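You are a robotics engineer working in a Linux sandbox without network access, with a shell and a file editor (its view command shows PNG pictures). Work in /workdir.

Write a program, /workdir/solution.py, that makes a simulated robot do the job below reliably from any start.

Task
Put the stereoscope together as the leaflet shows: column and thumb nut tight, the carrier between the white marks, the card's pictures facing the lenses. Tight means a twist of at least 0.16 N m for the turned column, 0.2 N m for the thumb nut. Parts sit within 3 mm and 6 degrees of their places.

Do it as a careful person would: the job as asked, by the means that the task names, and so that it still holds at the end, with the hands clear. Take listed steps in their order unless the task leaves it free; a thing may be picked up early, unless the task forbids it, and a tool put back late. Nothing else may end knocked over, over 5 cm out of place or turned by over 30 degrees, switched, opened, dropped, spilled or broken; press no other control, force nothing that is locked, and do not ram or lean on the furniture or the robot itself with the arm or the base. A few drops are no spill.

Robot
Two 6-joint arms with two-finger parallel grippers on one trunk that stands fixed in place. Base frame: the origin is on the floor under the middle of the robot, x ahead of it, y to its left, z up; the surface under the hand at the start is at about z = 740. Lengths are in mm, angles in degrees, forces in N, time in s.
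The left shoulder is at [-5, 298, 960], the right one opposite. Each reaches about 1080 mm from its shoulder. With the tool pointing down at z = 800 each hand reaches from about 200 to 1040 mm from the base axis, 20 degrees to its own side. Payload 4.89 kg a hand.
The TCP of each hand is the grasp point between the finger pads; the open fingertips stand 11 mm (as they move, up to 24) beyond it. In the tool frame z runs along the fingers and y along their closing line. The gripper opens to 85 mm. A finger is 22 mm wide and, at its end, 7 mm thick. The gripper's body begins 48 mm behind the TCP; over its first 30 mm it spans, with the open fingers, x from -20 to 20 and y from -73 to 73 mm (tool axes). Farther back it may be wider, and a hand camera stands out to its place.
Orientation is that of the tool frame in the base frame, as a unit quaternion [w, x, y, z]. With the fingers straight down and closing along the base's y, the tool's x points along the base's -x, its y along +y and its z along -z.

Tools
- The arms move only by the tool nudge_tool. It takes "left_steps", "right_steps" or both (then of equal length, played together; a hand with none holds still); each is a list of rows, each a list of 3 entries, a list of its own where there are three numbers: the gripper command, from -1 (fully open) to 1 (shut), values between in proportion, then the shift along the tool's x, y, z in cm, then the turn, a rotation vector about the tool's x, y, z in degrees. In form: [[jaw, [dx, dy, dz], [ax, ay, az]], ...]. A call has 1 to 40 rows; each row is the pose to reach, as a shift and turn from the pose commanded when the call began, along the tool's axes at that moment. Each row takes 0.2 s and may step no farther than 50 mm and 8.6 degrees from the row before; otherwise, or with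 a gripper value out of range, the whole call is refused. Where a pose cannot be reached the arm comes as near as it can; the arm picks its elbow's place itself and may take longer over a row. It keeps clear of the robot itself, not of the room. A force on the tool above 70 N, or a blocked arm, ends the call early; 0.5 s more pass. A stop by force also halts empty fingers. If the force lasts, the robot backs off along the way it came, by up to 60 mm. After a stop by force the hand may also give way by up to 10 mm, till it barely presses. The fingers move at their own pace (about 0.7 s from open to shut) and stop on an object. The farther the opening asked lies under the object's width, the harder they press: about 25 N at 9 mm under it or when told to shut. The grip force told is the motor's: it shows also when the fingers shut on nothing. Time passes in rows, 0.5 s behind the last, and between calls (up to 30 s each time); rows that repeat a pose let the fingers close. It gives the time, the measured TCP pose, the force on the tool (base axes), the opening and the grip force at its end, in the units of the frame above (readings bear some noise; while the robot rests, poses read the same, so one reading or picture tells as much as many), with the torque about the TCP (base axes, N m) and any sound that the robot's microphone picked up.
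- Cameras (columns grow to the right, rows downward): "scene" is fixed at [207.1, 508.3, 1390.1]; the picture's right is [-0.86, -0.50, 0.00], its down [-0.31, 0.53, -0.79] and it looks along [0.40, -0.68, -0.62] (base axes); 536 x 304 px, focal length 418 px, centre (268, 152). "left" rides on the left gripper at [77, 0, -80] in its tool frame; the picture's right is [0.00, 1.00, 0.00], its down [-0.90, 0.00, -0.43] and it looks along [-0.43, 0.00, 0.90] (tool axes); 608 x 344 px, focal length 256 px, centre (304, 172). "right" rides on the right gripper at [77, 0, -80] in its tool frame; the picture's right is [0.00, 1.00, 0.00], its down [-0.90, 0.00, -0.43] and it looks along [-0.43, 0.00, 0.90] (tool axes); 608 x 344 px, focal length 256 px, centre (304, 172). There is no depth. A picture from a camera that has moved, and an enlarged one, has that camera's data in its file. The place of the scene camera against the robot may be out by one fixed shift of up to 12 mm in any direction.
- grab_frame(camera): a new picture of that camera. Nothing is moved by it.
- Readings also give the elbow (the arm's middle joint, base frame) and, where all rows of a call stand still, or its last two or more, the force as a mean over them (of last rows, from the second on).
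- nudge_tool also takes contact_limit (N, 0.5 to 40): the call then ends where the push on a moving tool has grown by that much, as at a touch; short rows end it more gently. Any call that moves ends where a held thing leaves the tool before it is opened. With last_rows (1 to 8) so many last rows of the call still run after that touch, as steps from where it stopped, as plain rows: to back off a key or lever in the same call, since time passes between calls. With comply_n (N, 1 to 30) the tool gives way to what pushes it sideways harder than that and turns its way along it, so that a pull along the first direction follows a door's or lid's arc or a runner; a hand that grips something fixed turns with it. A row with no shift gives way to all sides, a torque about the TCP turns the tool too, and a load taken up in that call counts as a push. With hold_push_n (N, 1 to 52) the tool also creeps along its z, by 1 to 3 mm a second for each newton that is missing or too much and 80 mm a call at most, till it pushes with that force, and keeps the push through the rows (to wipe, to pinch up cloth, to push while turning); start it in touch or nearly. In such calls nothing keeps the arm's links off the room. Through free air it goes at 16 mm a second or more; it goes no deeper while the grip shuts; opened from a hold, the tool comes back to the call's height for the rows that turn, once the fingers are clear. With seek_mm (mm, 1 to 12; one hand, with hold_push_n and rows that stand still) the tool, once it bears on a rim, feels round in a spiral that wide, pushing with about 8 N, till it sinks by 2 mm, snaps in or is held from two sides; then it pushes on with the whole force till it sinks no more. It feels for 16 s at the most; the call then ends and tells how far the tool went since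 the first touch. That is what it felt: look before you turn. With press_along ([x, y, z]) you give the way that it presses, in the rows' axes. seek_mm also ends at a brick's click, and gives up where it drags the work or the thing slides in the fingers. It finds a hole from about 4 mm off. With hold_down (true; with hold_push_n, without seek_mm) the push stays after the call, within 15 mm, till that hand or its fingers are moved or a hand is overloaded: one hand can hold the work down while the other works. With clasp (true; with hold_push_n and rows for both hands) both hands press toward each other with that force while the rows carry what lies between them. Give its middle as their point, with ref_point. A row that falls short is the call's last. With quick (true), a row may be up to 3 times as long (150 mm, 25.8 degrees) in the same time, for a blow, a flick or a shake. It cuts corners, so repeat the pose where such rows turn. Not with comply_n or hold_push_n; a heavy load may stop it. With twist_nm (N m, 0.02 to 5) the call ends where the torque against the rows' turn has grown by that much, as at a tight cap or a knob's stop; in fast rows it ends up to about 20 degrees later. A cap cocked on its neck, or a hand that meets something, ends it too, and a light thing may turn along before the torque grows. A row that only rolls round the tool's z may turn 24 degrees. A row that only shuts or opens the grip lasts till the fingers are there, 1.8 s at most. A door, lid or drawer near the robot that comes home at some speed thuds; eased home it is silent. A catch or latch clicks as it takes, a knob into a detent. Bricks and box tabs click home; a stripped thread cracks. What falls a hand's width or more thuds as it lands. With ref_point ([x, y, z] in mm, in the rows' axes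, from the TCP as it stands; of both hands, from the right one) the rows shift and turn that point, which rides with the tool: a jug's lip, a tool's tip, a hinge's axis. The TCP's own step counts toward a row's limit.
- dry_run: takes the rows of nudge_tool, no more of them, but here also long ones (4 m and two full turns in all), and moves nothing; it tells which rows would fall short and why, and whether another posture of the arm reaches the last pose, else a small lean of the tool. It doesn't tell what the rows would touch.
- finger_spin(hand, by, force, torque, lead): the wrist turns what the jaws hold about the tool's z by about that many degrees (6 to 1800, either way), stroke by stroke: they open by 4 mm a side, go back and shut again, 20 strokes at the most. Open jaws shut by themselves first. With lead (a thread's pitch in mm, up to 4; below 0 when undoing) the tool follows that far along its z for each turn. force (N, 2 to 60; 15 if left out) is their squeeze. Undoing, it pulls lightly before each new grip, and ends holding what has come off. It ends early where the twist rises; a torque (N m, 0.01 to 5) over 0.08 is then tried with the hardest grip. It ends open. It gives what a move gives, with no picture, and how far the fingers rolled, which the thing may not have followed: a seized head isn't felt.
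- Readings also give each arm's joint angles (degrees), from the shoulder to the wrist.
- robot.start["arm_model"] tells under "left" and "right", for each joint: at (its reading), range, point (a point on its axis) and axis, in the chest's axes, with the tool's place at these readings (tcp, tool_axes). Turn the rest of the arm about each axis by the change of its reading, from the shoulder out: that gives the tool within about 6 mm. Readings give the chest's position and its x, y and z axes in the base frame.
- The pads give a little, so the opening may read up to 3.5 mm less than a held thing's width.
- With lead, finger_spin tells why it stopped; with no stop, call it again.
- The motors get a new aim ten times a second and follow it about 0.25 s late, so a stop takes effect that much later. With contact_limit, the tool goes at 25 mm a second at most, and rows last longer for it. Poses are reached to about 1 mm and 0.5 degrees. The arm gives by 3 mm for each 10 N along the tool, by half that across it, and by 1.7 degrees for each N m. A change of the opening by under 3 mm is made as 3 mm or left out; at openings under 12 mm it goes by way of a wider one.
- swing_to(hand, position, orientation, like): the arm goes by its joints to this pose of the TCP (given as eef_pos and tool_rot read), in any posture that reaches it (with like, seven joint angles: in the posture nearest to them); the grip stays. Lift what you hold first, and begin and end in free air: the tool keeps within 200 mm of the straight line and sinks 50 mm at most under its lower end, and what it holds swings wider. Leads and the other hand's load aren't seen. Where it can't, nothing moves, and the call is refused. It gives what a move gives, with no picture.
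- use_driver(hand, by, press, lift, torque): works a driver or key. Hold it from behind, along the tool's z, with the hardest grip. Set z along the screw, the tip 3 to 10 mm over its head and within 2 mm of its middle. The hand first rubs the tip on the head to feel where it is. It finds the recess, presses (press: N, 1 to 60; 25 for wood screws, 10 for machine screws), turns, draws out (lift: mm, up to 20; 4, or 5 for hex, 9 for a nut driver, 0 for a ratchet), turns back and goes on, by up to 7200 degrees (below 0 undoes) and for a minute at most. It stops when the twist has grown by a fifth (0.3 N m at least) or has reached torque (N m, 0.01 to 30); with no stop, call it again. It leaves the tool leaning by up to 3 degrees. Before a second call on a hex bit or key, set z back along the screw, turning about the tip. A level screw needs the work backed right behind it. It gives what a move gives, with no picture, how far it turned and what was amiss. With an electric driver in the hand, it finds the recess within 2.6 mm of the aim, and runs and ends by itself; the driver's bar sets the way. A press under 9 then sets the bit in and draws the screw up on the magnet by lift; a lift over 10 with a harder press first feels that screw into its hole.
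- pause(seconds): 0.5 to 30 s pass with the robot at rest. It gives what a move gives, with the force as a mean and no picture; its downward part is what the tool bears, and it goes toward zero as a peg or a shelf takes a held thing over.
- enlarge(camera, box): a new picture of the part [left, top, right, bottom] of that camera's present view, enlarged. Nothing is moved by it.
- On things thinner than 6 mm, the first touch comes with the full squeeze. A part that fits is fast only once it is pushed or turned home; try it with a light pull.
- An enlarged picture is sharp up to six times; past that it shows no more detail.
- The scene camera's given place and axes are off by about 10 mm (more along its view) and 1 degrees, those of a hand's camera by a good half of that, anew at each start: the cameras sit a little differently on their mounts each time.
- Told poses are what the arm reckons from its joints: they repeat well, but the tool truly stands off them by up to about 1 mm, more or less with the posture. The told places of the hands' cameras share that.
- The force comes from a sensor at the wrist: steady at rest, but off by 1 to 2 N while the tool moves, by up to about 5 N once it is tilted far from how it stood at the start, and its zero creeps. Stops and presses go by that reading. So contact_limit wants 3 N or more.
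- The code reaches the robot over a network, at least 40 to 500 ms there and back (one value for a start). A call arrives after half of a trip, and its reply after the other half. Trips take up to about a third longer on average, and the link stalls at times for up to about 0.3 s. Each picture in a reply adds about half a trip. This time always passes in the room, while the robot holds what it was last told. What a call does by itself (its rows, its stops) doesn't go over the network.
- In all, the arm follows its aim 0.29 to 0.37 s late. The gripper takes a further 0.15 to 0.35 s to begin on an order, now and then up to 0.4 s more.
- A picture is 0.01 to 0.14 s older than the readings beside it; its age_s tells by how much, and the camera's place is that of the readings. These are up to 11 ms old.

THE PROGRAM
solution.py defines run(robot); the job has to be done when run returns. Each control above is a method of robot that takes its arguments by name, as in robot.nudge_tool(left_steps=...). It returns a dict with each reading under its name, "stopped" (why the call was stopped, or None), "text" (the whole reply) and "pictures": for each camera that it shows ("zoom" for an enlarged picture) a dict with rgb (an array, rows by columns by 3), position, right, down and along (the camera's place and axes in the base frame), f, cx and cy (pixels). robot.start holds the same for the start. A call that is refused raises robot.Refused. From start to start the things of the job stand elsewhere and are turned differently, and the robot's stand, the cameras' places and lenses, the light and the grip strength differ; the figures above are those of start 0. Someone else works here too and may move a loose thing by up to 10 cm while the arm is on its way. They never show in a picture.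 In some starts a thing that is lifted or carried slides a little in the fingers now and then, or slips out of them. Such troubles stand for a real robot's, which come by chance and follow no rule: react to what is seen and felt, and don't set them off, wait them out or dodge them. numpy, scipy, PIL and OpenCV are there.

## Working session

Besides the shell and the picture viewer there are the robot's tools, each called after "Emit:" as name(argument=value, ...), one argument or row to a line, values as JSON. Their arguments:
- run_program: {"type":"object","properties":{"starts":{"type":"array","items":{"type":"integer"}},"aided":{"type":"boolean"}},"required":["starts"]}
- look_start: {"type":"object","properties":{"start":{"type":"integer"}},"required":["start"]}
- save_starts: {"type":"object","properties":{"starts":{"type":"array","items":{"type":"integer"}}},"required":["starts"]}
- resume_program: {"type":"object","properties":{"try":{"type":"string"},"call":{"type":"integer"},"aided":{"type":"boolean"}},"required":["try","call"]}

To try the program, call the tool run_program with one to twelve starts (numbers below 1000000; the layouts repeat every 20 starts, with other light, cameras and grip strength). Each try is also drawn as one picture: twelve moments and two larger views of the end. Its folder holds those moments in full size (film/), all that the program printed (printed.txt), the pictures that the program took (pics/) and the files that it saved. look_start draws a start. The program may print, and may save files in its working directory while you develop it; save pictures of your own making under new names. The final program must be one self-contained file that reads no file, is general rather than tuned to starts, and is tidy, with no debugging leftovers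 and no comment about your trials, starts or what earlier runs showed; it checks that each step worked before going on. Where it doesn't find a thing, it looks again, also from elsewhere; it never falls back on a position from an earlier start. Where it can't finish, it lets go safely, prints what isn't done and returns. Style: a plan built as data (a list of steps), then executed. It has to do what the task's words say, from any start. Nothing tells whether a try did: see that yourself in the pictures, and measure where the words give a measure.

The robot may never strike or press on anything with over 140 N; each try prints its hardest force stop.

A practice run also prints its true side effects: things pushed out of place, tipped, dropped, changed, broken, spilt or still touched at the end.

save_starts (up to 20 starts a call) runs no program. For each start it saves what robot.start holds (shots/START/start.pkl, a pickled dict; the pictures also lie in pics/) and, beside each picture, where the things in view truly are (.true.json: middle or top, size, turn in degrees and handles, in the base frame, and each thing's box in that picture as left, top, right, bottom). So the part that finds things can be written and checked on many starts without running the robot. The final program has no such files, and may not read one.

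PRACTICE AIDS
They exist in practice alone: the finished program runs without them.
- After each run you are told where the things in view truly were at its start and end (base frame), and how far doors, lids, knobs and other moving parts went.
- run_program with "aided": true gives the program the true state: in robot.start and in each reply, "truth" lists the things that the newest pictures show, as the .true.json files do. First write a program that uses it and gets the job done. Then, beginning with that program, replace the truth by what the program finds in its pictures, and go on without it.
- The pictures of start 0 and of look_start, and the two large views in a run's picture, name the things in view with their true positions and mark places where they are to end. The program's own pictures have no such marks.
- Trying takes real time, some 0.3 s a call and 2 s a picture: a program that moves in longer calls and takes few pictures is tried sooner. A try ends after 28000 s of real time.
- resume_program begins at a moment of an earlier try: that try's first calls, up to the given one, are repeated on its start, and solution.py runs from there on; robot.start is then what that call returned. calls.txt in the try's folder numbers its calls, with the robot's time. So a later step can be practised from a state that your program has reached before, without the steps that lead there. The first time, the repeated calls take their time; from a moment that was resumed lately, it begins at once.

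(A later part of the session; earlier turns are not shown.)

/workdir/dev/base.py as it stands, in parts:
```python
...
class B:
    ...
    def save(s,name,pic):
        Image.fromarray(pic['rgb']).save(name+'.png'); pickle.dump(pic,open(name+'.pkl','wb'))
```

View /workdir/dev/t.png

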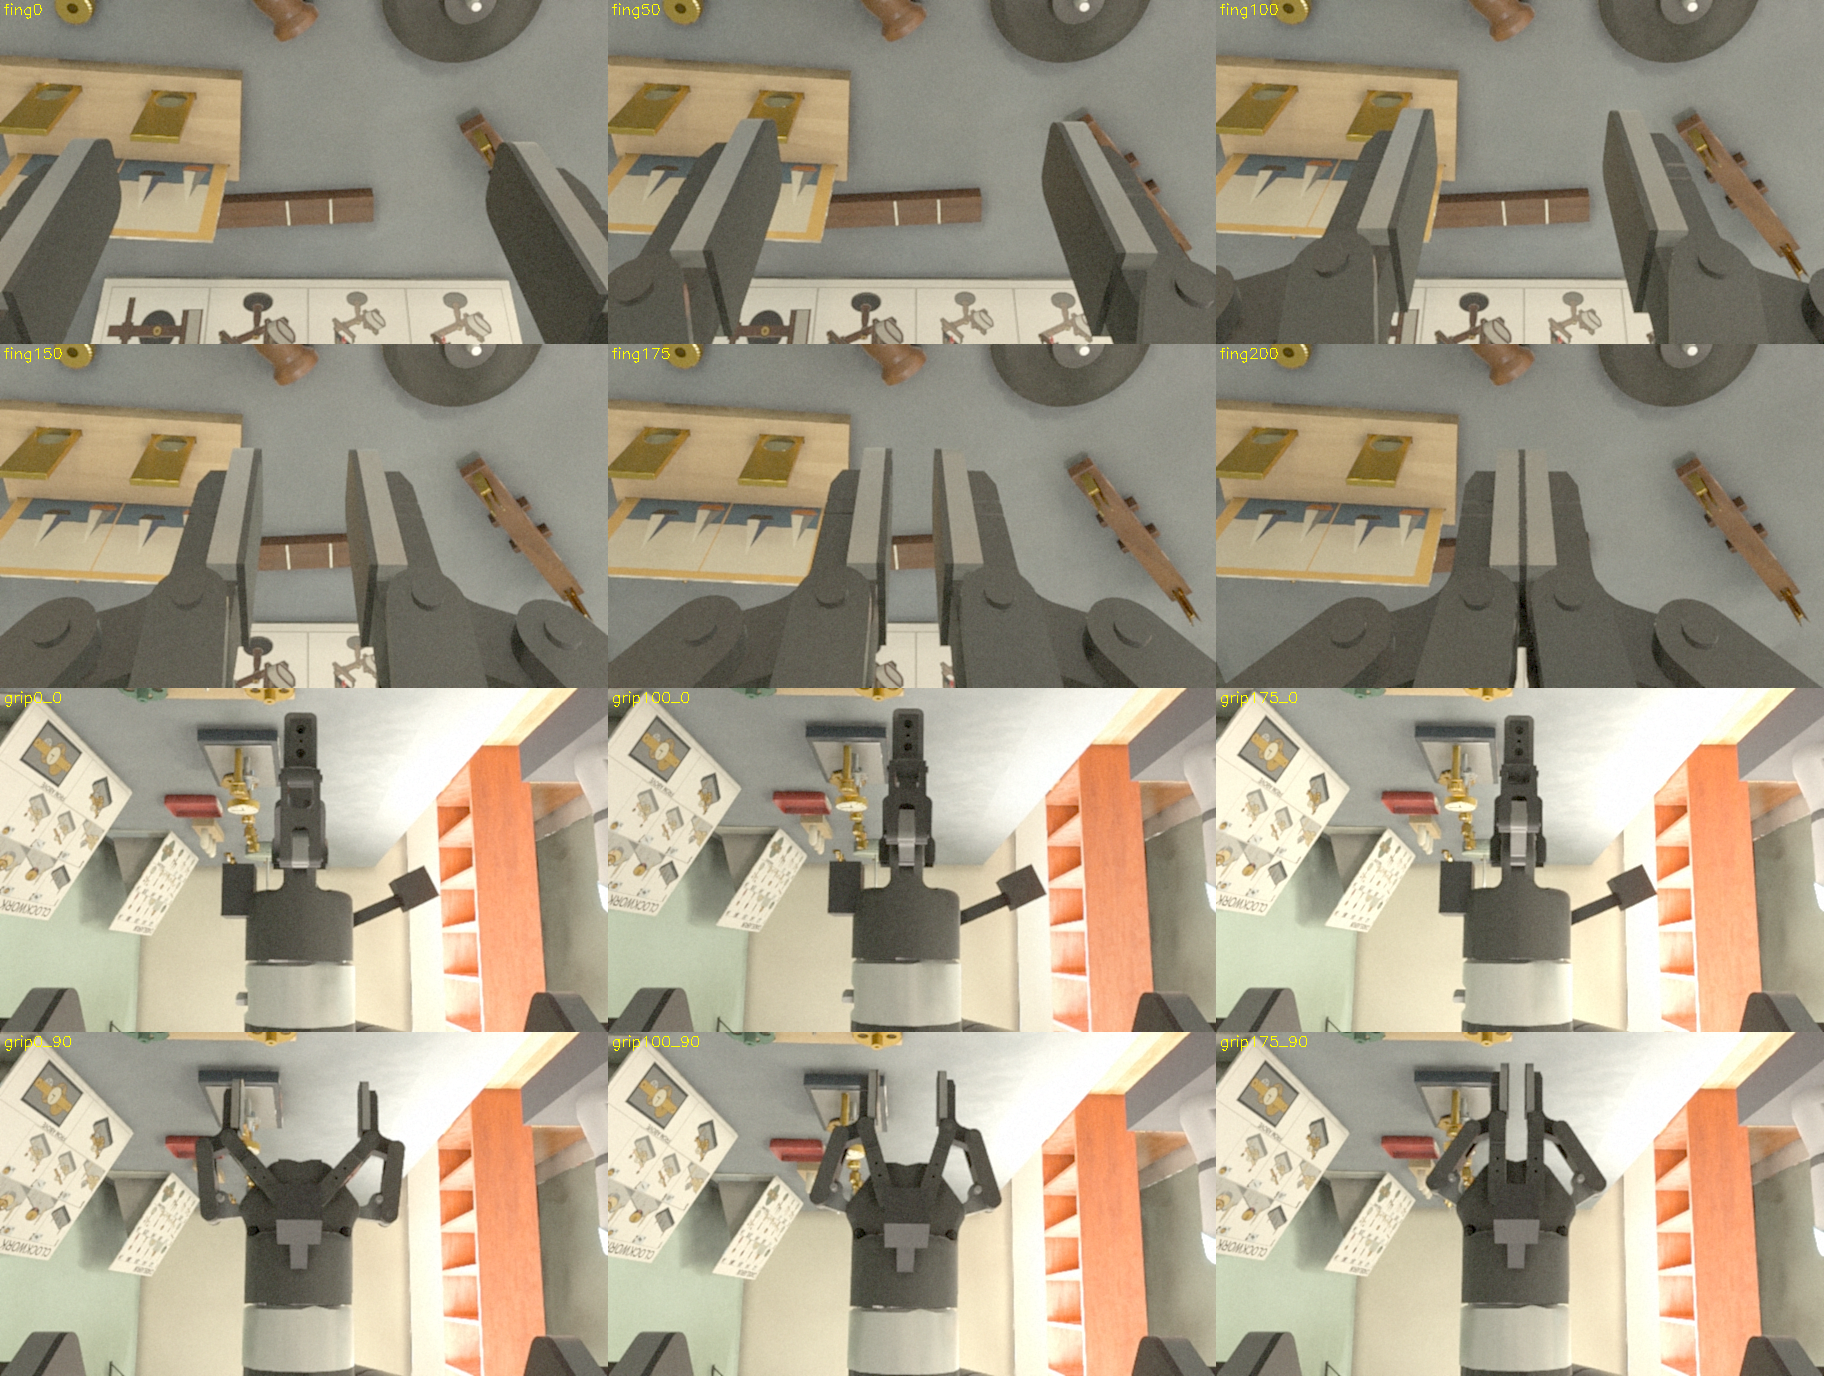

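```bash
mkdir -p /workdir/dev/src; cd /workdir; cat > dev/src/10_geom.py <<'E'
"""Assembles the stereoscope as its leaflet shows. Lengths are in mm, angles in degrees, poses 4 x 4 matrices."""
import itertools
from dataclasses import dataclass, field, replace

import cv2
import numpy as np
from scipy import ndimage
from scipy.spatial import ConvexHull
from scipy.spatial.transform import Rotation

# ----------------------------------------------------------------------------------------------------------------
# Poses
# ----------------------------------------------------------------------------------------------------------------

TABLE = 740.0
UP = np.array([0.0, 0.0, 1.0])
inv = np.linalg.inv
norm = np.linalg.norm


def frame(position=(0, 0, 0), axes=np.eye(3)):
    pose = np.eye(4)
    pose[:3, :3], pose[:3, 3] = axes, position
    return pose


def shift(x=0.0, y=0.0, z=0.0):
    return frame((x, y, z))


def turn(x=0.0, y=0.0, z=0.0):
    return frame(axes=Rotation.from_rotvec([x, y, z], degrees=True).as_matrix())


def from_vector(v):
    """The pose of a shift and a rotation vector."""
    return shift(*v[:3]) @ turn(*v[3:])


def to_vector(pose):
    return np.r_[pose[:3, 3], Rotation.from_matrix(pose[:3, :3]).as_rotvec(degrees=True)]


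def apply(pose, points):
    return np.asarray(points, float) @ pose[:3, :3].T + pose[:3, 3]


def unit(v):
    return v / np.maximum(norm(v, axis=-1, keepdims=True), 1e-9)


def angle(a, b):
    return float(np.degrees(np.arccos(np.clip(unit(a) @ unit(b), -1, 1))))


def heading(v):
    return float(np.degrees(np.arctan2(v[1], v[0])))


def gap(a, b):
    """The distance and the angle between two poses."""
    v = to_vector(inv(a) @ b)
    return norm(v[:3]), norm(v[3:])


def between(a, b, step=45.0, swing=8.0):
    """Evenly spaced poses on the straight way from a (left out) to b."""
    v = to_vector(inv(a) @ b)
    count = int(max(1, np.ceil(norm(v[:3]) / step), np.ceil(norm(v[3:]) / swing)))
    return [a @ from_vector(v * i / count) for i in range(1, count + 1)]


# ----------------------------------------------------------------------------------------------------------------
# Shapes
# ----------------------------------------------------------------------------------------------------------------

class Piece:
    """A convex solid of one material."""

    def __init__(self, points, material, bevel=0.0):
        points = np.array(points, float)
        hull = ConvexHull(points)
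        self.material, self.bevel = material, bevel
        self.points = points[hull.vertices]
        self.planes = hull.equations[np.unique(np.round(hull.equations, 3) + 0.0, axis=0, return_index=True)[1]]
        self.triangles, self.normals = points[hull.simplices], hull.equations[:, :3]
        self.edges = [(*points[np.delete(hull.simplices[i], k)], self.normals[i], self.normals[j])
                      for i, neighbours in enumerate(hull.neighbors) for k, j in enumerate(neighbours)
                      if j > i and self.normals[i] @ self.normals[j] < 0.99999]
        self.middle = (self.points.min(0) + self.points.max(0)) / 2
        self.radius = norm(self.points - self.middle, axis=1).max()

    def distance(self, points):
        """A lower bound of the distance from the solid; below zero inside."""
        return (points @ self.planes[:, :3].T + self.planes[:, 3]).max(-1)

    def hides(self, points, eye):
        """Which of the points the solid hides from the eye."""
        at_points = points @ self.planes[:, :3].T + self.planes[:, 3]
        at_eye = self.planes[:, :3] @ eye + self.planes[:, 3]
        with np.errstate(divide='ignore', invalid='ignore'):
            crossing = at_points / (at_points - at_eye)
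        enter = np.where(at_points > 0, np.where(at_eye > 0, 2.0, crossing), 0.0).max(1)
        leave = np.where((at_points <= 0) & (at_eye > 0), crossing, 1.0).min(1)
        return enter < leave


def box(x, y, z, material, bevel=0.0):
    """A box from its three ranges; a single number stands for a range from minus that to plus that."""
    return Piece(list(itertools.product(*[(-r, r) if np.isscalar(r) else r for r in (x, y, z)])), material, bevel)


def circle(radius, z, x=0.0, y=0.0, sides=32):
    a = np.arange(sides) * 2 * np.pi / sides
    return np.c_[x + radius * np.cos(a), y + radius * np.sin(a), np.full(sides, z)]


def lathe(profile, material, x=0.0, y=0.0, sides=32):
    """A turned solid from (radius, height) pairs."""
    return Piece(np.vstack([circle(r, z, x, y, sides) for r, z in profile]), material)


def painted(points, normal, closed=False):
    """The edges of a line that is drawn on a face."""
    points, normal = np.array(points, float), np.array(normal, float)
    return [(a, b, normal, normal) for a, b in zip(points, np.roll(points, -1, 0))][:None if closed else -1]


class Shape:
    """Convex pieces, with points spread along their edges and over their skin."""

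    def __init__(self, pieces, lines=(), spacing=1.5):
        self.pieces = pieces
        self.corners = np.vstack([p.points for p in pieces])
        self.low, self.high = self.corners.min(0), self.corners.max(0)
        self.middle, self.radius = (self.low + self.high) / 2, norm(self.high - self.low) / 2
        self._spread_edges(lines, spacing)
        self._spread_skin(2 * spacing)

    def distance(self, points, without=None):
        return np.min([p.distance(points) for p in self.pieces if p is not without] + [np.full(len(points), 1e3)], 0)

    def _spread_edges(self, lines, spacing):
        rows = []
        for piece in [None] + self.pieces:
            found = []
            for a, b, left, right in (piece.edges if piece else lines):
                count = int(max(1, round(norm(b - a) / spacing)))
                sharp = not piece or left @ right < 0.85
                found += [np.r_[a + (b - a) * (i + 0.5) / count, unit(b - a), left, right, sharp,
                                piece.bevel if piece and sharp else 0.0] for i in range(count)]
            found = np.array(found).reshape(-1, 14)
            if piece:
                at, left, right = found[:, :3], found[:, 6:9], found[:, 9:12]
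                for probe in (2 * left - right, 2 * right - left, left + right):
                    found[self.distance(at + 0.2 * probe, piece) < 0, 12] = -1
            rows.append(found[found[:, 12] >= 0])
        rows = np.vstack(rows)
        self.at, self.along, self.left, self.right = np.split(rows[:, :12], 4, 1)
        self.sharp, self.bevel = rows[:, 12] > 0, rows[:, 13]

    def _spread_skin(self, spacing):
        chance = np.random.default_rng(0)
        skin, normals, materials = [], [], []
        for piece in self.pieces:
            t = piece.triangles
            area = norm(np.cross(t[:, 1] - t[:, 0], t[:, 2] - t[:, 0]), axis=1) / 2
            picks = chance.choice(len(t), int(area.sum() / spacing ** 2) + 4, p=area / area.sum())
            points = np.einsum('nk,nkd->nd', chance.dirichlet([1, 1, 1], len(picks)), t[picks])
            bare = self.distance(points + 0.2 * piece.normals[picks], piece) > 0
            skin.append(points[bare])
            normals.append(piece.normals[picks][bare])
            materials += [piece.material] * int(bare.sum())
        self.skin, self.skin_normals, self.skin_materials = np.vstack(skin), np.vstack(normals), np.array(materials)

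    def hides(self, points, eye):
        hidden = np.zeros(len(points), bool)
        rays = eye - points
        lengths = np.maximum((rays ** 2).sum(1), 1e-9)
        for piece in self.pieces:
            offsets = piece.middle - points
            nearest = np.clip((offsets * rays).sum(1) / lengths, 0, 1)
            near = ~hidden & (((offsets - nearest[:, None] * rays) ** 2).sum(1) < piece.radius ** 2)
            if near.any():
                hidden[near] = piece.hides(points[near], eye)
        return hidden

    def outline(self, eye):
        """The edge points that show from the eye: their places, directions, numbers, and which lie on a contour."""
        sight = unit(eye - self.at)
        left, right = (self.left * sight).sum(1), (self.right * sight).sum(1)
        contour = left * right < 0
        index = np.flatnonzero(contour | (self.sharp & (left > 0.08) & (right > 0.08)))
        outward = unit(self.left[index] + self.right[index])
        index, outward = (a[~self.hides(self.at[index] + 0.25 * outward, eye)] for a in (index, outward))
        across = unit(np.cross(self.along[index], sight[index]))
        across *= np.sign((across * outward).sum(1))[:, None]
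        rounded = np.where(contour[index, None], across, outward) - self.left[index] - self.right[index]
        return self.at[index] + self.bevel[index, None] * rounded, self.along[index], index, contour[index]


E
cat > dev/src/15_parts.py <<'E'
# ----------------------------------------------------------------------------------------------------------------
# The parts. Each has its origin in the middle of its underside, z up and x along the rail, from the hood to the card.
# ----------------------------------------------------------------------------------------------------------------

SIDES = (-1, 1)
HOOD_X, BOARD_X, FIN_X, CARRIER_X = -120.0, -85.0, -53.0, 100.0
PINS = [(x, side * 9.5) for x in (HOOD_X, BOARD_X) for side in SIDES] + [(FIN_X + side * 10, 0) for side in SIDES]
LENS_Y = 31.0


def mirrored(low, high):
    return [(low, high), (-high, -low)]


def oval(x, half_width, half_height, z):
    a = np.arange(40) * 2 * np.pi / 40
    c, s = np.cos(a), np.sin(a)
    return np.c_[np.full(40, x), half_width * np.sign(c) * abs(c) ** 0.6, z + half_height * np.sign(s) * abs(s) ** 0.6]


def make_shapes():
    foot = Shape([lathe([(60, 0), (60, 8), (52, 14), (21, 22)], 'iron', sides=48),
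                  lathe([(19, 22), (18, 26)], 'iron'),
                  lathe([(4, 26), (4, 37), (3.2, 38)], 'steel', sides=16)], spacing=2.0)
    column = Shape([lathe([(17, 0), (18, 2), (18, 8), (13.5, 14)], 'wood'),
                    lathe([(13.5, 14), (13.5, 18), (15.5, 30), (15.5, 48), (11, 74), (11, 78)], 'wood'),
                    lathe([(11, 78), (14, 86), (14, 94), (13, 96)], 'wood'),
                    lathe([(3.8, 96), (3.8, 116), (3, 118)], 'brass', sides=16)])
    marks = [line for x in (79, 81, 119, 121) for line in painted([(x, -15, 12), (x, 15, 12)], UP)]
    rail = Shape([box((-142, 158), 16, (0, 12), 'wood', 0.5)]
                 + [lathe([(2.5, 12), (2.5, 19), (1, 22)], 'brass', x, y, 12) for x, y in PINS],
                 marks + painted(circle(4.7, 12, sides=16), UP, True), spacing=2.0)
    nut = Shape([lathe([(12, 3), (13, 4), (13, 13), (12, 14)], 'brass'), lathe([(8.5, 0), (8.5, 3)], 'brass')],
                painted(circle(4.1, 14, sides=16), UP, True))
    hood = Shape([Piece(np.vstack([oval(x, 60, 25, 36) for x in (-18, 22)]), 'tin'),
                  Piece(np.vstack([oval(x, 61, 26, 36) for x in (-24, -18)]), 'felt'),
                  box(10, 20, (0, 11), 'wood', 0.5)], spacing=2.0)
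    board = Shape([box(10.5, 60, (0, 10), 'wood', 0.5), box(7, 60, (10, 20), 'wood', 0.5),
                   box(7, 13.5, (20, 74), 'wood', 0.5)]
                  + [box(7, y, (20, 74), 'wood', 0.5) for y in mirrored(48.5, 60)]
                  + [box(x, y, (20, 74), 'wood', 0.5) for x in mirrored(3.5, 7)
                     for y in mirrored(13.5, 17.5) + mirrored(44.5, 48.5)])
    window = [circle(14, 0, sides=24)[:, [2, 0, 1]] + (side * 3, 0, 19) for side in SIDES]
    lens = Shape([box(3, 17, (0, 66), 'brass', 0.5)],
                 [line for ring, side in zip(window, SIDES) for line in painted(ring, (side, 0, 0), True)])
    arch = [(side * (7 + 12 * np.cos(a)), y, 48 + 12 * np.sin(a))
            for side in SIDES for y in (-3, 3) for a in np.linspace(0, np.pi / 2, 7)]
    fin = Shape([box(19, 9, (0, 12), 'wood', 0.5),
                 Piece(arch + list(itertools.product((-19, 19), (-3, 3), [12])), 'wood', 0.5)])
    carrier = Shape([box(10, 96, (10, 20), 'wood', 0.5)]
                    + [box(19, y, (0, 10), 'wood', 0.5) for y in mirrored(16.7, 24.7)]
                    + [box(x, y, (20, 58), 'brass') for x in mirrored(1.5, 3.5) for y in mirrored(78, 86)]
                    + [box(3.5, y, (20, 44), 'brass') for y in mirrored(90, 93)], spacing=2.0)
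    card = Shape([box(0.8, 89, (0, 89), 'card')], spacing=2.5)
    holder = Shape([box(52, 98, (0, 16), 'beech')], spacing=3.0)
    return dict(foot=foot, column=column, rail=rail, nut=nut, hood=hood, board=board, lens=lens, fin=fin,
                carrier=carrier, card=card, holder=holder)


SHAPES = make_shapes()

E
cat > dev/src/20_vision.py <<'E'
# ----------------------------------------------------------------------------------------------------------------
# Pictures, and fitting shapes to their edges
# ----------------------------------------------------------------------------------------------------------------

CAMERA = frame((77, 0, -80), np.array([[0, 1, 0], [-0.9026, 0, -0.4306], [-0.4306, 0, 0.9026]]).T)
CAMERA[:3, :3] = Rotation.from_matrix(CAMERA[:3, :3]).as_matrix()
DEGREE = np.pi / 180


class Mount:
    """How a hand camera truly sits against its told place."""
    SPREAD = np.array([5.0, 5.0, 5.0, 0.6, 0.6, 0.6])

    def __init__(self):
        self.pose = np.eye(4)


class View:
    """A picture of a hand camera."""

    def __init__(self, picture, mount, screens=()):
        self.rgb, self.mount, self.screens = picture['rgb'], mount, list(screens)
        axes = Rotation.from_matrix(np.c_[picture['right'], picture['down'], picture['along']]).as_matrix()
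        self.told = frame(picture['position'], axes)
        self.tool = self.told @ inv(CAMERA)
        self.f, self.centre = picture['f'], np.array([picture['cx'], picture['cy']]) - 0.5
        self.size = np.array(self.rgb.shape[1::-1])
        red, green, blue = np.moveaxis(self.rgb.astype(np.float32), 2, 0)
        self.tones = np.dstack([(red + green + blue) / 3, red - green, green - blue])

    @property
    def pose(self):
        return self.told @ self.mount.pose

    def pixels(self, points):
        local = apply(inv(self.pose), points)
        return self.centre + self.f * local[..., :2] / np.maximum(local[..., 2:], 1e-3)

    def holds(self, pixels, margin=0):
        return ((pixels >= margin) & (pixels <= self.size - 1 - margin)).all(-1)

    def hidden(self, points, bodies):
        """Which points lie behind the fingers or the given bodies."""
        hidden = np.zeros(len(points), bool)
        for body in self.screens + list(bodies):
            back = inv(body.pose)
            hidden |= body.shape.hides(apply(back, points), apply(back, self.pose[:3, 3]))
        return hidden


@dataclass(eq=False)
class Body:
    """A shape at a pose; spread tells how far the pose may be out along and about its own axes."""
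    shape: Shape
    pose: np.ndarray
    spread: tuple = (5, 5, 0.5, 0.2, 0.2, 5)
    kind: str = ''

    @property
    def middle(self):
        return apply(self.pose, self.shape.middle)


def sample(image, pixels):
    flat = pixels.reshape(len(pixels), -1, 2).astype(np.float32)
    values = cv2.remap(image, flat[..., 0], flat[..., 1], cv2.INTER_LINEAR, borderMode=cv2.BORDER_REPLICATE)
    return values.reshape(pixels.shape[:-1] + image.shape[2:])


class Trace:
    """The picture's edges across one body's outline in one view, and how the outline moves with the poses."""
    STEPS, PEAKS = 24, 4

    def __init__(self, view, body, others, reach):
        to_camera = inv(view.pose) @ body.pose
        at, along, index, contour = body.shape.outline(inv(to_camera)[:3, 3])
        local, tangent = apply(to_camera, at), along @ to_camera[:3, :3].T
        depth = np.maximum(local[:, 2:], 1e-3)
        pixels = view.centre + view.f * local[:, :2] / depth
        course = tangent[:, :2] - local[:, :2] / depth * tangent[:, 2:]
        keep = view.holds(pixels, 4) & (norm(course, axis=1) > 0.2)
        keep[keep] = ~view.hidden(apply(body.pose, at[keep]), others)
        self.count = int(keep.sum())
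        if not self.count:
            return
        at, local, depth, course = at[keep], local[keep], depth[keep], course[keep]
        self.index, self.contour, self.pixels = index[keep], contour[keep], pixels[keep]
        self.weight = np.minimum(norm(course, axis=1), 1) * np.where(self.contour, 1.0, 0.5)
        self.scale = view.f / float(np.median(depth))
        course = unit(course)
        self.normal = np.c_[-course[:, 1], course[:, 0]]
        lever = np.c_[self.normal, -(self.normal * local[:, :2] / depth).sum(1)] * view.f / depth / self.scale
        self.by_mount = -np.c_[lever, np.cross(local, lever) * DEGREE]
        lever = lever @ to_camera[:3, :3]
        self.by_pose = np.c_[lever, np.cross(at, lever) * DEGREE]
        self._find_edges(view, course, reach)

    def _find_edges(self, view, course, reach):
        step = max(0.5, reach * self.scale / self.STEPS)
        steps = np.arange(-self.STEPS - 4, self.STEPS + 5) * step
        aside = np.array([-1, -0.5, 0, 0.5, 1]) * np.clip(0.7 * self.scale, 1.5, 5)
        tones = cv2.GaussianBlur(view.tones, (0, 0), step / 2) if step > 1 else view.tones
        grid = (self.pixels[:, None, None] + steps[:, None, None] * self.normal[:, None, None]
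                + aside[:, None] * course[:, None, None])
        profile = sample(tones, grid).mean(2)
        width = max(1.0, 1.0 / step)
        slope = ndimage.gaussian_filter1d(profile, width, axis=1, order=1) * width * 2.5
        level = ndimage.uniform_filter1d(profile[..., 0], 9, axis=1) + 25
        strength = np.sqrt((slope ** 2) @ np.array([1.0, 2.0, 2.0])) / level
        before, middle, after = strength[:, 3:-5], strength[:, 4:-4], strength[:, 5:-3]
        self.step = step / self.scale
        self.response = middle / (middle + 0.15)
        peaks = np.where((middle > before) & (middle >= after), middle, 0)
        best = np.argsort(-peaks, 1)[:, :self.PEAKS]
        before, middle, after, peaks = (np.take_along_axis(a, best, 1) for a in (before, middle, after, peaks))
        fine = np.clip(0.5 * (before - after) / np.minimum(before - 2 * middle + after, -1e-6), -0.5, 0.5)
        self.offsets = (best - self.STEPS + fine) * self.step
        self.strengths = peaks ** 2 / (peaks ** 2 + 0.12 ** 2)

    def match(self, moved, tolerance):
        """For an outline moved by so much: each point's distance from its edge, and how far to trust that."""
        misses = self.offsets - moved[:, None]
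        likely = self.strengths * np.exp(-0.5 * (misses / tolerance) ** 2)
        total = likely.sum(1)
        return (likely * misses).sum(1) / (total + 1e-9), self.weight * np.minimum(total, 1)


def search(body, views, others, reach, swing, axes=(0, 1, 5)):
    """Moves the body to the best place on a grid of two shifts and a turn (given by their numbers in axes)."""
    traces = [t for t in (Trace(view, body, others, 1.6 * reach) for view in views) if t.count]
    if not traces:
        return
    shifts = np.linspace(-reach, reach, 21)
    grid = np.zeros((21 * 21 * (9 if swing else 1), 6))
    grid[:, axes] = list(itertools.product(shifts, shifts, np.linspace(-swing, swing, 9) if swing else [0]))
    scores = np.zeros(len(grid))
    for t in traces:
        some = np.arange(0, t.count, 1 + t.count // 250)
        places = np.clip(np.rint(grid @ t.by_pose[some].T / t.step).astype(int) + t.STEPS, 0, 2 * t.STEPS)
        scores += t.response[some, places] @ t.weight[some] * t.count / len(some)
    body.pose = body.pose @ from_vector(grid[scores.argmax()])


def fit(sights, others=(), reaches=(3.0, 1.5, 1.0), mount=None, expected=None):
    """Fits bodies, and a camera's mount if one is given, to the edges in their views.

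    sights pairs each body with its views. Returns for each body the share of its outline that lies on edges.
    """
    bodies = [body for body, _ in sights]
    free = bodies + ([mount] if mount else [])
    priors = list(expected or [b.pose for b in bodies]) + ([np.eye(4)] if mount else [])
    stiffness = 1 / np.concatenate([b.spread for b in bodies] + ([mount.SPREAD] if mount else [])) ** 2
    shares = []
    for reach in reaches:
        traces = [(k, Trace(view, body, [b for b in (*bodies, *others) if b is not body], reach))
                  for k, (body, views) in enumerate(sights) for view in views]
        traces = [(k, t) for k, t in traces if t.count]
        strain = np.concatenate([to_vector(inv(prior) @ thing.pose) for prior, thing in zip(priors, free)])
        change = np.zeros(len(strain))
        for narrowing in (0.6, 0.45, 0.35, 0.25, 0.2, 0.2):
            matrix, pull = np.diag(stiffness), -stiffness * (strain + change)
            found, wanted = np.zeros(len(bodies)), np.full(len(bodies), 1e-9)
            for k, t in traces:
                columns = np.r_[6 * k:6 * k + 6, 6 * len(bodies):len(strain)]
                slopes = np.c_[t.by_pose, t.by_mount] if mount else t.by_pose
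                tolerance = max(reach * narrowing, 0.7 / t.scale)
                misses, trust = t.match(slopes @ change[columns], tolerance)
                weighed = slopes.T * trust / (0.6 ** 2 + (1.5 / t.scale) ** 2)
                matrix[np.ix_(columns, columns)] += weighed @ slopes
                pull[columns] += weighed @ misses
                found[k] += t.match(slopes @ change[columns], max(0.5, 1.0 / t.scale))[1].sum()
                wanted[k] += t.weight.sum()
            change += np.linalg.solve(matrix, pull)
            shares = found / wanted
        for k, thing in enumerate(free):
            thing.pose = thing.pose @ from_vector(change[6 * k:6 * k + 6])
    return shares


E
cat > dev/tools.py <<'E'
import glob,pickle,json,sys,os
from PIL import Image
src=''.join(open(f).read() for f in sorted(glob.glob('/workdir/dev/src/[0-9]*.py')))
exec(compile(src,'/workdir/dev/_all.py','exec')); open('/workdir/dev/_all.py','w').write(src)
np.set_printoptions(precision=2,suppress=True,linewidth=170)
def overlay(view,bodies,others=(),up=1,label=''):
    im=(255*(view.rgb/255.)**0.7).astype(np.uint8); im=cv2.resize(im,None,fx=up,fy=up,interpolation=cv2.INTER_CUBIC) if up!=1 else im.copy()
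    for b in bodies:
        t=Trace(view,b,[o for o in list(bodies)+list(others) if o is not b],1.0)
        if not t.count: continue
        m,tr=t.match(np.zeros(t.count),max(.5,1/t.scale))
        for p,w in zip(t.pixels,tr/t.weight):
            cv2.circle(im,tuple(int(round(v*16)) for v in (p+.5)*up-.5),12,(0,255,0) if w>.4 else (255,0,255),-1,cv2.LINE_AA,4)
    cv2.putText(im,label,(3,14),0,0.5,(255,255,0),1)
    return im
def montage(ims,nc,out='/workdir/dev/t.png'):
    H=max(i.shape[0] for i in ims); W=max(i.shape[1] for i in ims)
    nr=(len(ims)+nc-1)//nc; o=np.zeros((nr*H,nc*W,3),np.uint8)
    for k,i in enumerate(ims): o[k//nc*H:k//nc*H+i.shape[0],k%nc*W:k%nc*W+i.shape[1]]=i
    Image.fromarray(o).save(out)
NAMES={'iron foot':'foot','slide rail':'rail','eye hood':'hood','lens board':'board','framed lens':'lens','dividing fin':'fin','card carrier':'carrier','stereo card':'card','turned column':'column','thumb nut':'nut','slotted holder':'holder'}
def truebody(t):
    k=NAMES[t['name']]; s=SHAPES[k]
    T=shift(*t['centre'])@turn(z=t['yaw']+(90 if k=='holder' else 0))
    if t['tilt']>45 and k=='column': T=T@turn(y=t['tilt'])
    return Body(s,T@shift(*-s.middle),kind=k)
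def truths(s):
    T={}
    for c in ('scene','right','left'):
        for t in json.load(open(f'/workdir/shots/{s%20}/pics/000_{c}.true.json'))['things']:
            if t['name'] in NAMES: T[(t['name'],tuple(t['centre']))]=t
    out={}
    for k in sorted(T,reverse=True):
        b=truebody(T[k]); out[b.kind if b.kind not in out else b.kind+'2']=b
    return out
E
cat > dev/t1.py <<'E'
exec(open('dev/tools.py').read())
import time
B=truths(0); M={'left':Mount(),'right':Mount()}
def V(n,h): 
    v=View(pickle.load(open(f'runs/005_start0/{n}.pkl','rb')),M[h]); v.name=n; return v
L={'board':['board%d'%i for i in range(5)],'fin':['fin%d'%i for i in range(4)],'carrier':['carr%d'%i for i in range(4)],'hood':['hood1','hood2','hood3']}
R={'foot':['foot0','foot1','col0'],'nut':['nut0','nut1'],'lens':['lens0','lens1','lens2','hold0','hold1'],'lens2':['lens0','lens1','lens2','hold0','hold1'],'holder':['lens0','lens1','lens2','hold0','hold1','rail0','rail1','col2'],'rail':['rail0','rail1','col0'],'column':['col0','col1','col2']}
S={}
for h,D in (('left',L),('right',R)):
    S[h]=[(B[k],[V(n,h) for n in ns]) for k,ns in D.items()]
    for b,_ in S[h]: b.spread=(.5,.5,.3,.2,.2,.5) if b.kind not in('column','lens') else (2,2,2,2,2,2)
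    t=time.time()
    print(fit(S[h],[b for b in B.values() if all(b is not x for x,_ in S[h])],reaches=(14,10,7,5,3,2,1.5,1),mount=M[h]),time.time()-t)
    print(to_vector(M[h].pose))
    for b,_ in S[h]: print(b.kind,b.middle,to_vector(b.pose)[3:])
pickle.dump(({h:m.pose for h,m in M.items()},{k:b.pose for k,b in B.items()}),open('dev/cal0.pkl','wb'))
ims=[overlay(v,[b],B.values(),label=v.name) for h in S for b,vs in S[h] for v in vs[:1]]+[overlay(S['left'][0][1][1],[B['board']])]
montage(ims,3)
E
python3 dev/t1.py
```

```text
[0.76 0.81 0.39 0.6 ] 2.5899088382720947
[ 4.98 -6.15  2.34  0.21  0.53 -0.56]
board [716.33 163.09 776.84] [  0.05   0.01 -13.92]
fin [510.45 149.11 769.6 ] [ 0.02  0.09 16.56]
carrier [732.25 -48.23 770.39] [ -0.03  -0.19 129.6 ]
hood [464.85   3.51 771.51] [   0.      0.13 -102.25]
[0.65 0.9  0.69 0.72 0.75 0.72 0.63] 2.3780436515808105
[-1.94 -2.41  9.78 -0.2   0.87 -0.58]
foot [ 546.34 -131.19  759.31] [  0.03  -0.07 -16.98]
nut [ 561.52 -418.1   747.38] [  -0.02    0.01 -113.  ]
lens [ 634.91 -351.18  779.08] [ 0.3  -0.49 -4.13]
lens [ 629.36 -440.64  779.02] [ 0.22 -0.49 -3.42]
holder [ 667.03 -398.12  748.11] [-0.07  0.11 -3.67]
rail [ 773.3  -330.2   751.09] [ 0.09 -0.07 93.84]
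column [ 524.58 -284.7   756.31] [ 110.67   34.41 -104.74]
```

View /workdir/dev/t.png

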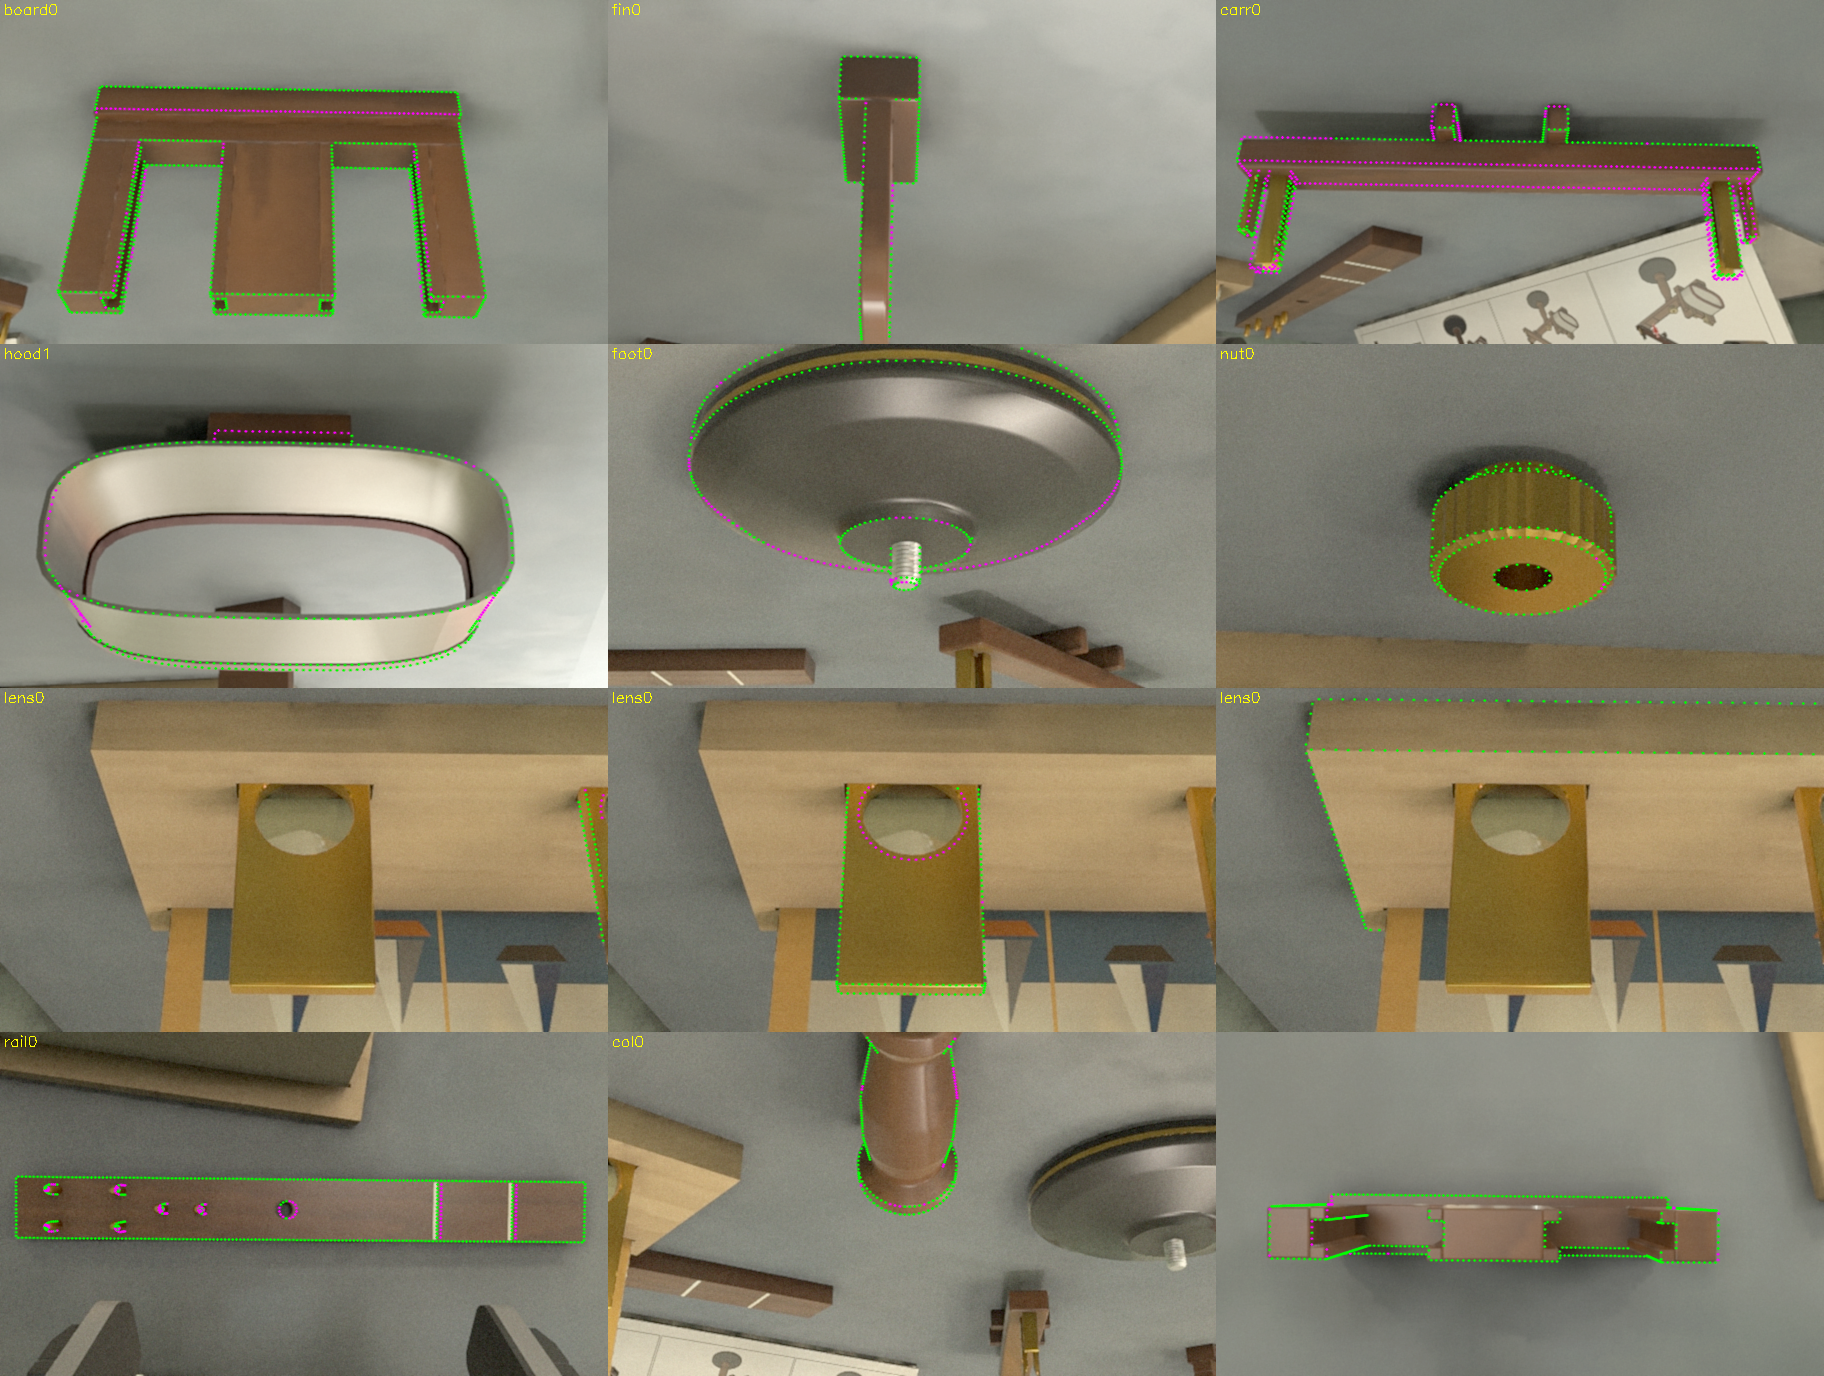

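```bash
cd /workdir; cat > dev/dims.py <<'E'
from scipy.spatial import cKDTree
def fitdims(build,P,data,free=None,reaches=(3,2,1.5,1,.7,.5),prior=2.0,verbose=True):
    """data: list of (body, views, others). Refines dims P and poses."""
    P=dict(P); keys=free or list(P); P0=dict(P)
    for reach in reaches:
        s=build(**P)
        for b,_,_ in data: b.shape=s
        feat=lambda s: np.c_[s.at,3*s.left+3*s.right,2*abs(s.along)]
        D=[]
        for k in keys:
            e=0.01 if k.startswith('e_') else 0.1
            s2=build(**{**P,k:P[k]+e}); d,j=cKDTree(feat(s2)).query(feat(s))
            dd=s2.at[j]-s.at; dd-=s.along*(dd*s.along).sum(1)[:,None]; dd[norm(dd,axis=1)>.6]=0
            D.append(dd/e)
        D=np.array(D); n=len(keys); nb=len(data)
        tr=[(i,Trace(v,b,o,reach)) for i,(b,vs,o) in enumerate(data) for v in vs]; tr=[(i,t) for i,t in tr if t.count]
        x=np.zeros(n+6*nb); st=1/np.r_[[prior*(0.1 if k.startswith('e_') else 1) for k in keys],np.concatenate([b.spread for b,_,_ in data])]**2
        s0=np.r_[[P[k]-P0[k] for k in keys],np.zeros(6*nb)]
        for nar in (.6,.45,.35,.25,.2,.2):
            A=np.diag(st); g=-st*(s0+x)
            for i,t in tr:
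                J=np.c_[np.einsum('knd,nd->nk',D[:,t.index],t.by_pose[:,:3]),t.by_pose]; c=np.r_[:n,n+6*i:n+6*i+6]
                m,w=t.match(J@x[c],max(reach*nar,.7/t.scale)); W=J.T*w/(0.3**2+(1.5/t.scale)**2)
                A[np.ix_(c,c)]+=W@J; g[c]+=W@m
            x+=np.linalg.solve(A,g)
        for k,v in zip(keys,x): P[k]+=v
        for i,(b,_,_) in enumerate(data): b.pose=b.pose@from_vector(x[n+6*i:n+6*i+6])
    sd=np.sqrt(np.diag(np.linalg.inv(A)))
    s=build(**P)
    for b,_,_ in data: b.shape=s
    if verbose: print(' '.join(f'{k}={P[k]:.2f}({d:.2f})' for k,d in zip(keys,sd)))
    return P
def b_board(bx,by,bz,t,sz,c,o,top,g,lip,bev=.5):
    return Shape([box(bx,by,(0,bz),'wood',bev),box(t,by,(bz,sz),'wood',bev),box(t,c,(sz,top),'wood',bev)]+[box(t,y,(sz,top),'wood',bev) for y in mirrored(o,by)]
      +[box(x,y,(sz,top),'wood',.3) for x in mirrored(g,t) for y in mirrored(c,c+lip)+mirrored(o-lip,o)])
def b_fin(l,w,bz,t,r,top):
    arch=[(side*(l-r+r*np.cos(a)),y,top-r+r*np.sin(a)) for side in SIDES for y in (-t,t) for a in np.linspace(0,np.pi/2,7)]
    return Shape([box(l,w,(0,bz),'wood',.5),Piece(arch+list(itertools.product((-l,l),(-t,t),[bz])),'wood',.5)])
def b_carrier(w,l,z0,z1,sx,s0,s1,cx0,cx1,cy0,cy1,cz,ex,e0,e1,ez,fx):
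    return Shape([box(w,l,(z0,z1),'wood',.8)]+[box(sx,y,(0,z0),'wood',.8) for y in mirrored(s0,s1)]
      +[box(x,y,(z1,cz),'brass') for x in mirrored(cx0,cx1) for y in mirrored(cy0,cy1)]+[box(ex,y,(z1,ez),'brass') for y in mirrored(e0,e1)]
      +[Piece([(s*x,yy,z) for yy in y for x,z in ((cx0,cz),(cx1,cz),(fx,58),(fx+.5,58))],'brass') for s in SIDES for y in mirrored(cy0,cy1)],spacing=1.5)
def oval2(x,hw,hh,z,e):
    a=np.arange(40)*2*np.pi/40; c,s=np.cos(a).round(9),np.sin(a).round(9)
    return np.c_[np.full(40,x),hw*np.sign(c)*abs(c)**e,z+hh*np.sign(s)*abs(s)**e]
def b_hood(x0,x1,x2,hw,hh,zc,e_,rw,rh,b0,b1,by):
    return Shape([Piece(np.vstack([oval2(x,hw,hh,zc,e_) for x in (x1,x2)]),'tin'),Piece(np.vstack([oval2(x,rw,rh,zc,e_) for x in (x0,x1)]),'felt'),box((b0,b1),by,(0,12),'wood',.5)],spacing=2.)
def b_rail(x0,x1,w,t,m0,m1,mw,hx,hr,p0,p1,p2,p3,py,pr,pz,pt):
    marks=[line for x in (m0-mw,m0+mw,m1-mw,m1+mw) for line in painted([(x,-15,t),(x,15,t)],UP)]
    pins=[(x,s*py) for x in (p0,p1) for s in SIDES]+[(p2,0),(p3,0)]
    return Shape([box((x0,x1),w,(0,t),'wood',.5)]+[lathe([(pr,t),(pr,pz),(pt,22)],'brass',x,y,12) for x,y in pins],marks+painted(circle(hr,t,x=hx,sides=16),UP,True),spacing=1.5)
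def b_lens(t,w,h,r,zc):
    window=[circle(r,0,sides=24)[:,[2,0,1]]+(s*t,0,zc) for s in SIDES]
    return Shape([box(t,w,(0,h),'brass',.5)],[l for ring,s in zip(window,SIDES) for l in painted(ring,(s,0,0),True)])
def b_foot(r0,z0,r1,z1,r2,z2,r3,z3,sr,sz):
    return Shape([lathe([(r0,0),(r0,z0),(r1,z1),(r2,z2)],'iron',sides=48),lathe([(r3+1,z2),(r3,z3)],'iron'),lathe([(sr,z3),(sr,sz-1),(sr-.8,sz)],'steel',sides=16)],spacing=2.)
def b_nut(r,r1,z0,z1,rb,rh):
    return Shape([lathe([(r1,z0),(r,z0+1),(r,z1-1),(r1,z1)],'brass'),lathe([(rb,0),(rb,z0)],'brass')],painted(circle(rh,z1,sides=16),UP,True))
E
cat > dev/t2.py <<'E'
exec(open('dev/tools.py').read()); exec(open('dev/dims.py').read())
B=truths(0); M={'left':Mount(),'right':Mount()}
mp,bp=pickle.load(open('dev/cal0.pkl','rb'))
for h in M: M[h].pose=mp[h]
for k in B: B[k].pose=bp[k]; B[k].spread=(1,1,.3,.1,.1,1)
def V(n,h): 
    v=View(pickle.load(open(f'runs/005_start0/{n}.pkl','rb')),M[h]); v.name=n; return v
L={'board':['board%d'%i for i in range(5)],'fin':['fin%d'%i for i in range(4)],'carrier':['carr%d'%i for i in range(4)],'hood':['hood1','hood2','hood3']}
R={'foot':['foot0','foot1','col0'],'nut':['nut0','nut1'],'lens':['lens0','lens1','lens2','hold0','hold1'],'lens2':['lens0','lens1','lens2','hold0','hold1'],'holder':['lens0','lens1','lens2','hold0','hold1','rail0','rail1','col2'],'rail':['rail0','rail1','col0'],'column':['col0','col1','col2']}
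VS={k:[V(n,h) for n in ns] for h,D in (('left',L),('right',R)) for k,ns in D.items()}
G=dict(board=(b_board,dict(bx=10.5,by=60,bz=12,t=7,sz=20,c=13.5,o=48.5,top=74,g=3.5,lip=4)),
 fin=(b_fin,dict(l=19,w=9,bz=12,t=3,r=12,top=60)),
 carrier=(b_carrier,dict(w=10,l=96,z0=11,z1=21,sx=19,s0=16.7,s1=24.7,cx0=1.5,cx1=3.5,cy0=78,cy1=85,cz=50,ex=3.5,e0=90,e1=93,ez=45,fx=3.5)),
 hood=(b_hood,dict(x0=-24,x1=-18,x2=22,hw=60,hh=25,zc=36,e_=.6,rw=61,rh=26,b0=-18,b1=18,by=20)),
 rail=(b_rail,dict(x0=-140,x1=160,w=16,t=12,m0=80,m1=120,mw=1,hx=0,hr=4.7,p0=-118,p1=-84,p2=-62,p3=-42,py=9.5,pr=2.5,pz=19,pt=1)),
 lens2=(b_lens,dict(t=3,w=17,h=66,r=13,zc=19)),
 foot=(b_foot,dict(r0=60,z0=10,r1=52,z1=16,r2=21,z2=23,r3=18,z3=26,sr=4,sz=38)),
 nut=(b_nut,dict(r=13,r1=12,z0=3,z1=14,rb=8.5,rh=4.1)))
B['rail'].pose=B['rail'].pose@shift(-2)
for rep in range(2):
  for k,(f,P) in G.items():
    print(k,end=': '); oth=[b for b in B.values() if b is not B[k]]
    P=fitdims(f,P,[(B[k],VS[k],oth)],verbose=rep==1); G[k]=(f,P)
  for h,D in (('left',L),('right',R)):
    S=[(B[k],VS[k]) for k in D if k!='column']
    print(fit(S,[b for b in B.values() if all(b is not x for x,_ in S)],reaches=(1.5,1,.7),mount=M[h]),to_vector(M[h].pose))
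for k,b in B.items(): print(k,b.middle,b.pose[2,3])
pickle.dump(({h:m.pose for h,m in M.items()},{k:b.pose for k,b in B.items()}),open('dev/cal1.pkl','wb'))
ims=[overlay(v,[B[k]],B.values(),label=v.name) for k,vs in (('carrier',VS['carrier']),('hood',VS['hood'][:2])) for v in vs]
montage(ims,3)
# column profile, rectified in the plane through its axis
b=B['column']; v=VS['column'][1]
Z,Y=np.meshgrid(np.arange(-5,125,.1),np.arange(-22,22,.1)); ax=b.pose[:3,2]; side=unit(np.cross(ax,v.pose[:3,3]-b.middle))
im=sample(v.rgb,v.pixels(b.pose[:3,3]+Z[...,None]*ax+Y[...,None]*side)); im=(255*(im/255.)**.6).astype(np.uint8)
for z in range(0,125,10): im[::4,int((z+5)*10)]=(255,255,0); cv2.putText(im,str(z),(int((z+5)*10),12),0,.4,(255,255,0))
for y in range(-20,21,5): im[int((y+22)*10),::4]=(255,255,0)
t=np.array(Image.open('dev/t.png')); o=np.zeros((440,t.shape[1],3),np.uint8); o[:,:1300]=im; Image.fromarray(np.vstack([t,o])).save('dev/t.png')
E
python3 dev/t2.py
```

```text
board: fin: carrier: hood: rail: lens2: foot: nut: [0.79 0.79 0.72 0.86] [ 4.73 -6.53  2.33  0.08  0.61 -0.62]
[0.74 0.91 0.69 0.82 0.75 0.83] [-1.82 -2.14  9.58 -0.16  0.81 -0.56]
board: bx=10.48(0.04) by=59.98(0.05) bz=11.58(0.20) t=6.85(0.03) sz=19.89(0.15) c=13.60(0.12) o=48.39(0.13) top=73.95(0.11) g=3.43(0.06) lip=3.79(0.13)
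fin: l=18.93(0.05) w=8.90(0.06) bz=11.56(0.13) t=2.76(0.08) r=11.72(0.40) top=59.98(0.13)
carrier: w=11.00(0.04) l=96.04(0.13) z0=12.42(0.12) z1=23.54(0.11) sx=18.63(0.09) s0=17.03(0.13) s1=23.64(0.13) cx0=1.46(0.11) cx1=4.39(0.07) cy0=79.64(0.07) cy1=85.29(0.07) cz=50.01(0.79) ex=3.88(0.09) e0=91.02(0.11) e1=93.72(0.11) ez=45.62(0.18) fx=4.05(0.10)
hood: x0=-23.40(0.14) x1=-23.40(0.10) x2=24.09(0.10) hw=60.79(0.12) hh=23.59(0.09) zc=36.75(0.30) e_=0.54(0.01) rw=58.70(1.01) rh=24.04(0.12) b0=-18.00(2.00) b1=20.13(0.51) by=19.99(0.25)
rail: x0=-139.92(0.61) x1=160.31(0.59) w=16.09(0.04) t=11.58(0.15) m0=80.30(0.58) m1=120.33(0.59) mw=1.20(0.12) hx=0.29(0.63) hr=4.45(0.23) p0=-117.54(0.65) p1=-84.57(0.62) p2=-62.44(0.61) p3=-42.74(0.61) py=9.05(0.14) pr=2.15(0.17) pz=17.98(1.78) pt=1.73(0.13)
lens2: t=2.83(0.06) w=16.80(0.05) h=66.17(0.31) r=12.79(0.15) zc=18.78(0.38)
foot: r0=59.29(0.05) z0=10.26(0.15) r1=50.70(1.55) z1=14.65(0.67) r2=21.00(2.00) z2=23.19(1.63) r3=18.16(0.08) z3=24.81(0.17) sr=4.07(0.11) sz=36.88(0.22)
nut: r=13.38(0.13) r1=13.31(0.09) z0=2.79(0.35) z1=13.55(0.31) rb=9.00(0.53) rh=4.22(0.14)
[0.79 0.78 0.72 0.86] [ 4.72 -6.6   2.31  0.05  0.62 -0.63]
[0.74 0.91 0.69 0.82 0.75 0.84] [-1.78 -2.01  9.45 -0.15  0.79 -0.54]
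column [ 524.58 -284.7   756.31] 759.4993906487053
nut [ 561.86 -418.45  747.04] 740.268912202552
card [ 702. -400.  790.] 745.5
holder [ 667.07 -398.38  748.37] 740.3667571985568
rail [ 773.49 -330.43  751.39] 740.3798061805663
board [716.46 163.18 777.06] 740.0837826207317
foot [ 546.56 -131.45  760.09] 741.6467961031533
lens [ 635.15 -351.25  779.12] 746.1239143992462
lens2 [ 629.32 -440.87  779.25] 746.1708109636879
hood [465.34   2.85 770.92] 740.5203568471353
fin [510.87 149.25 769.8 ] 739.8152335964618
carrier [732.58 -48.08 769.14] 740.1371558521823
```

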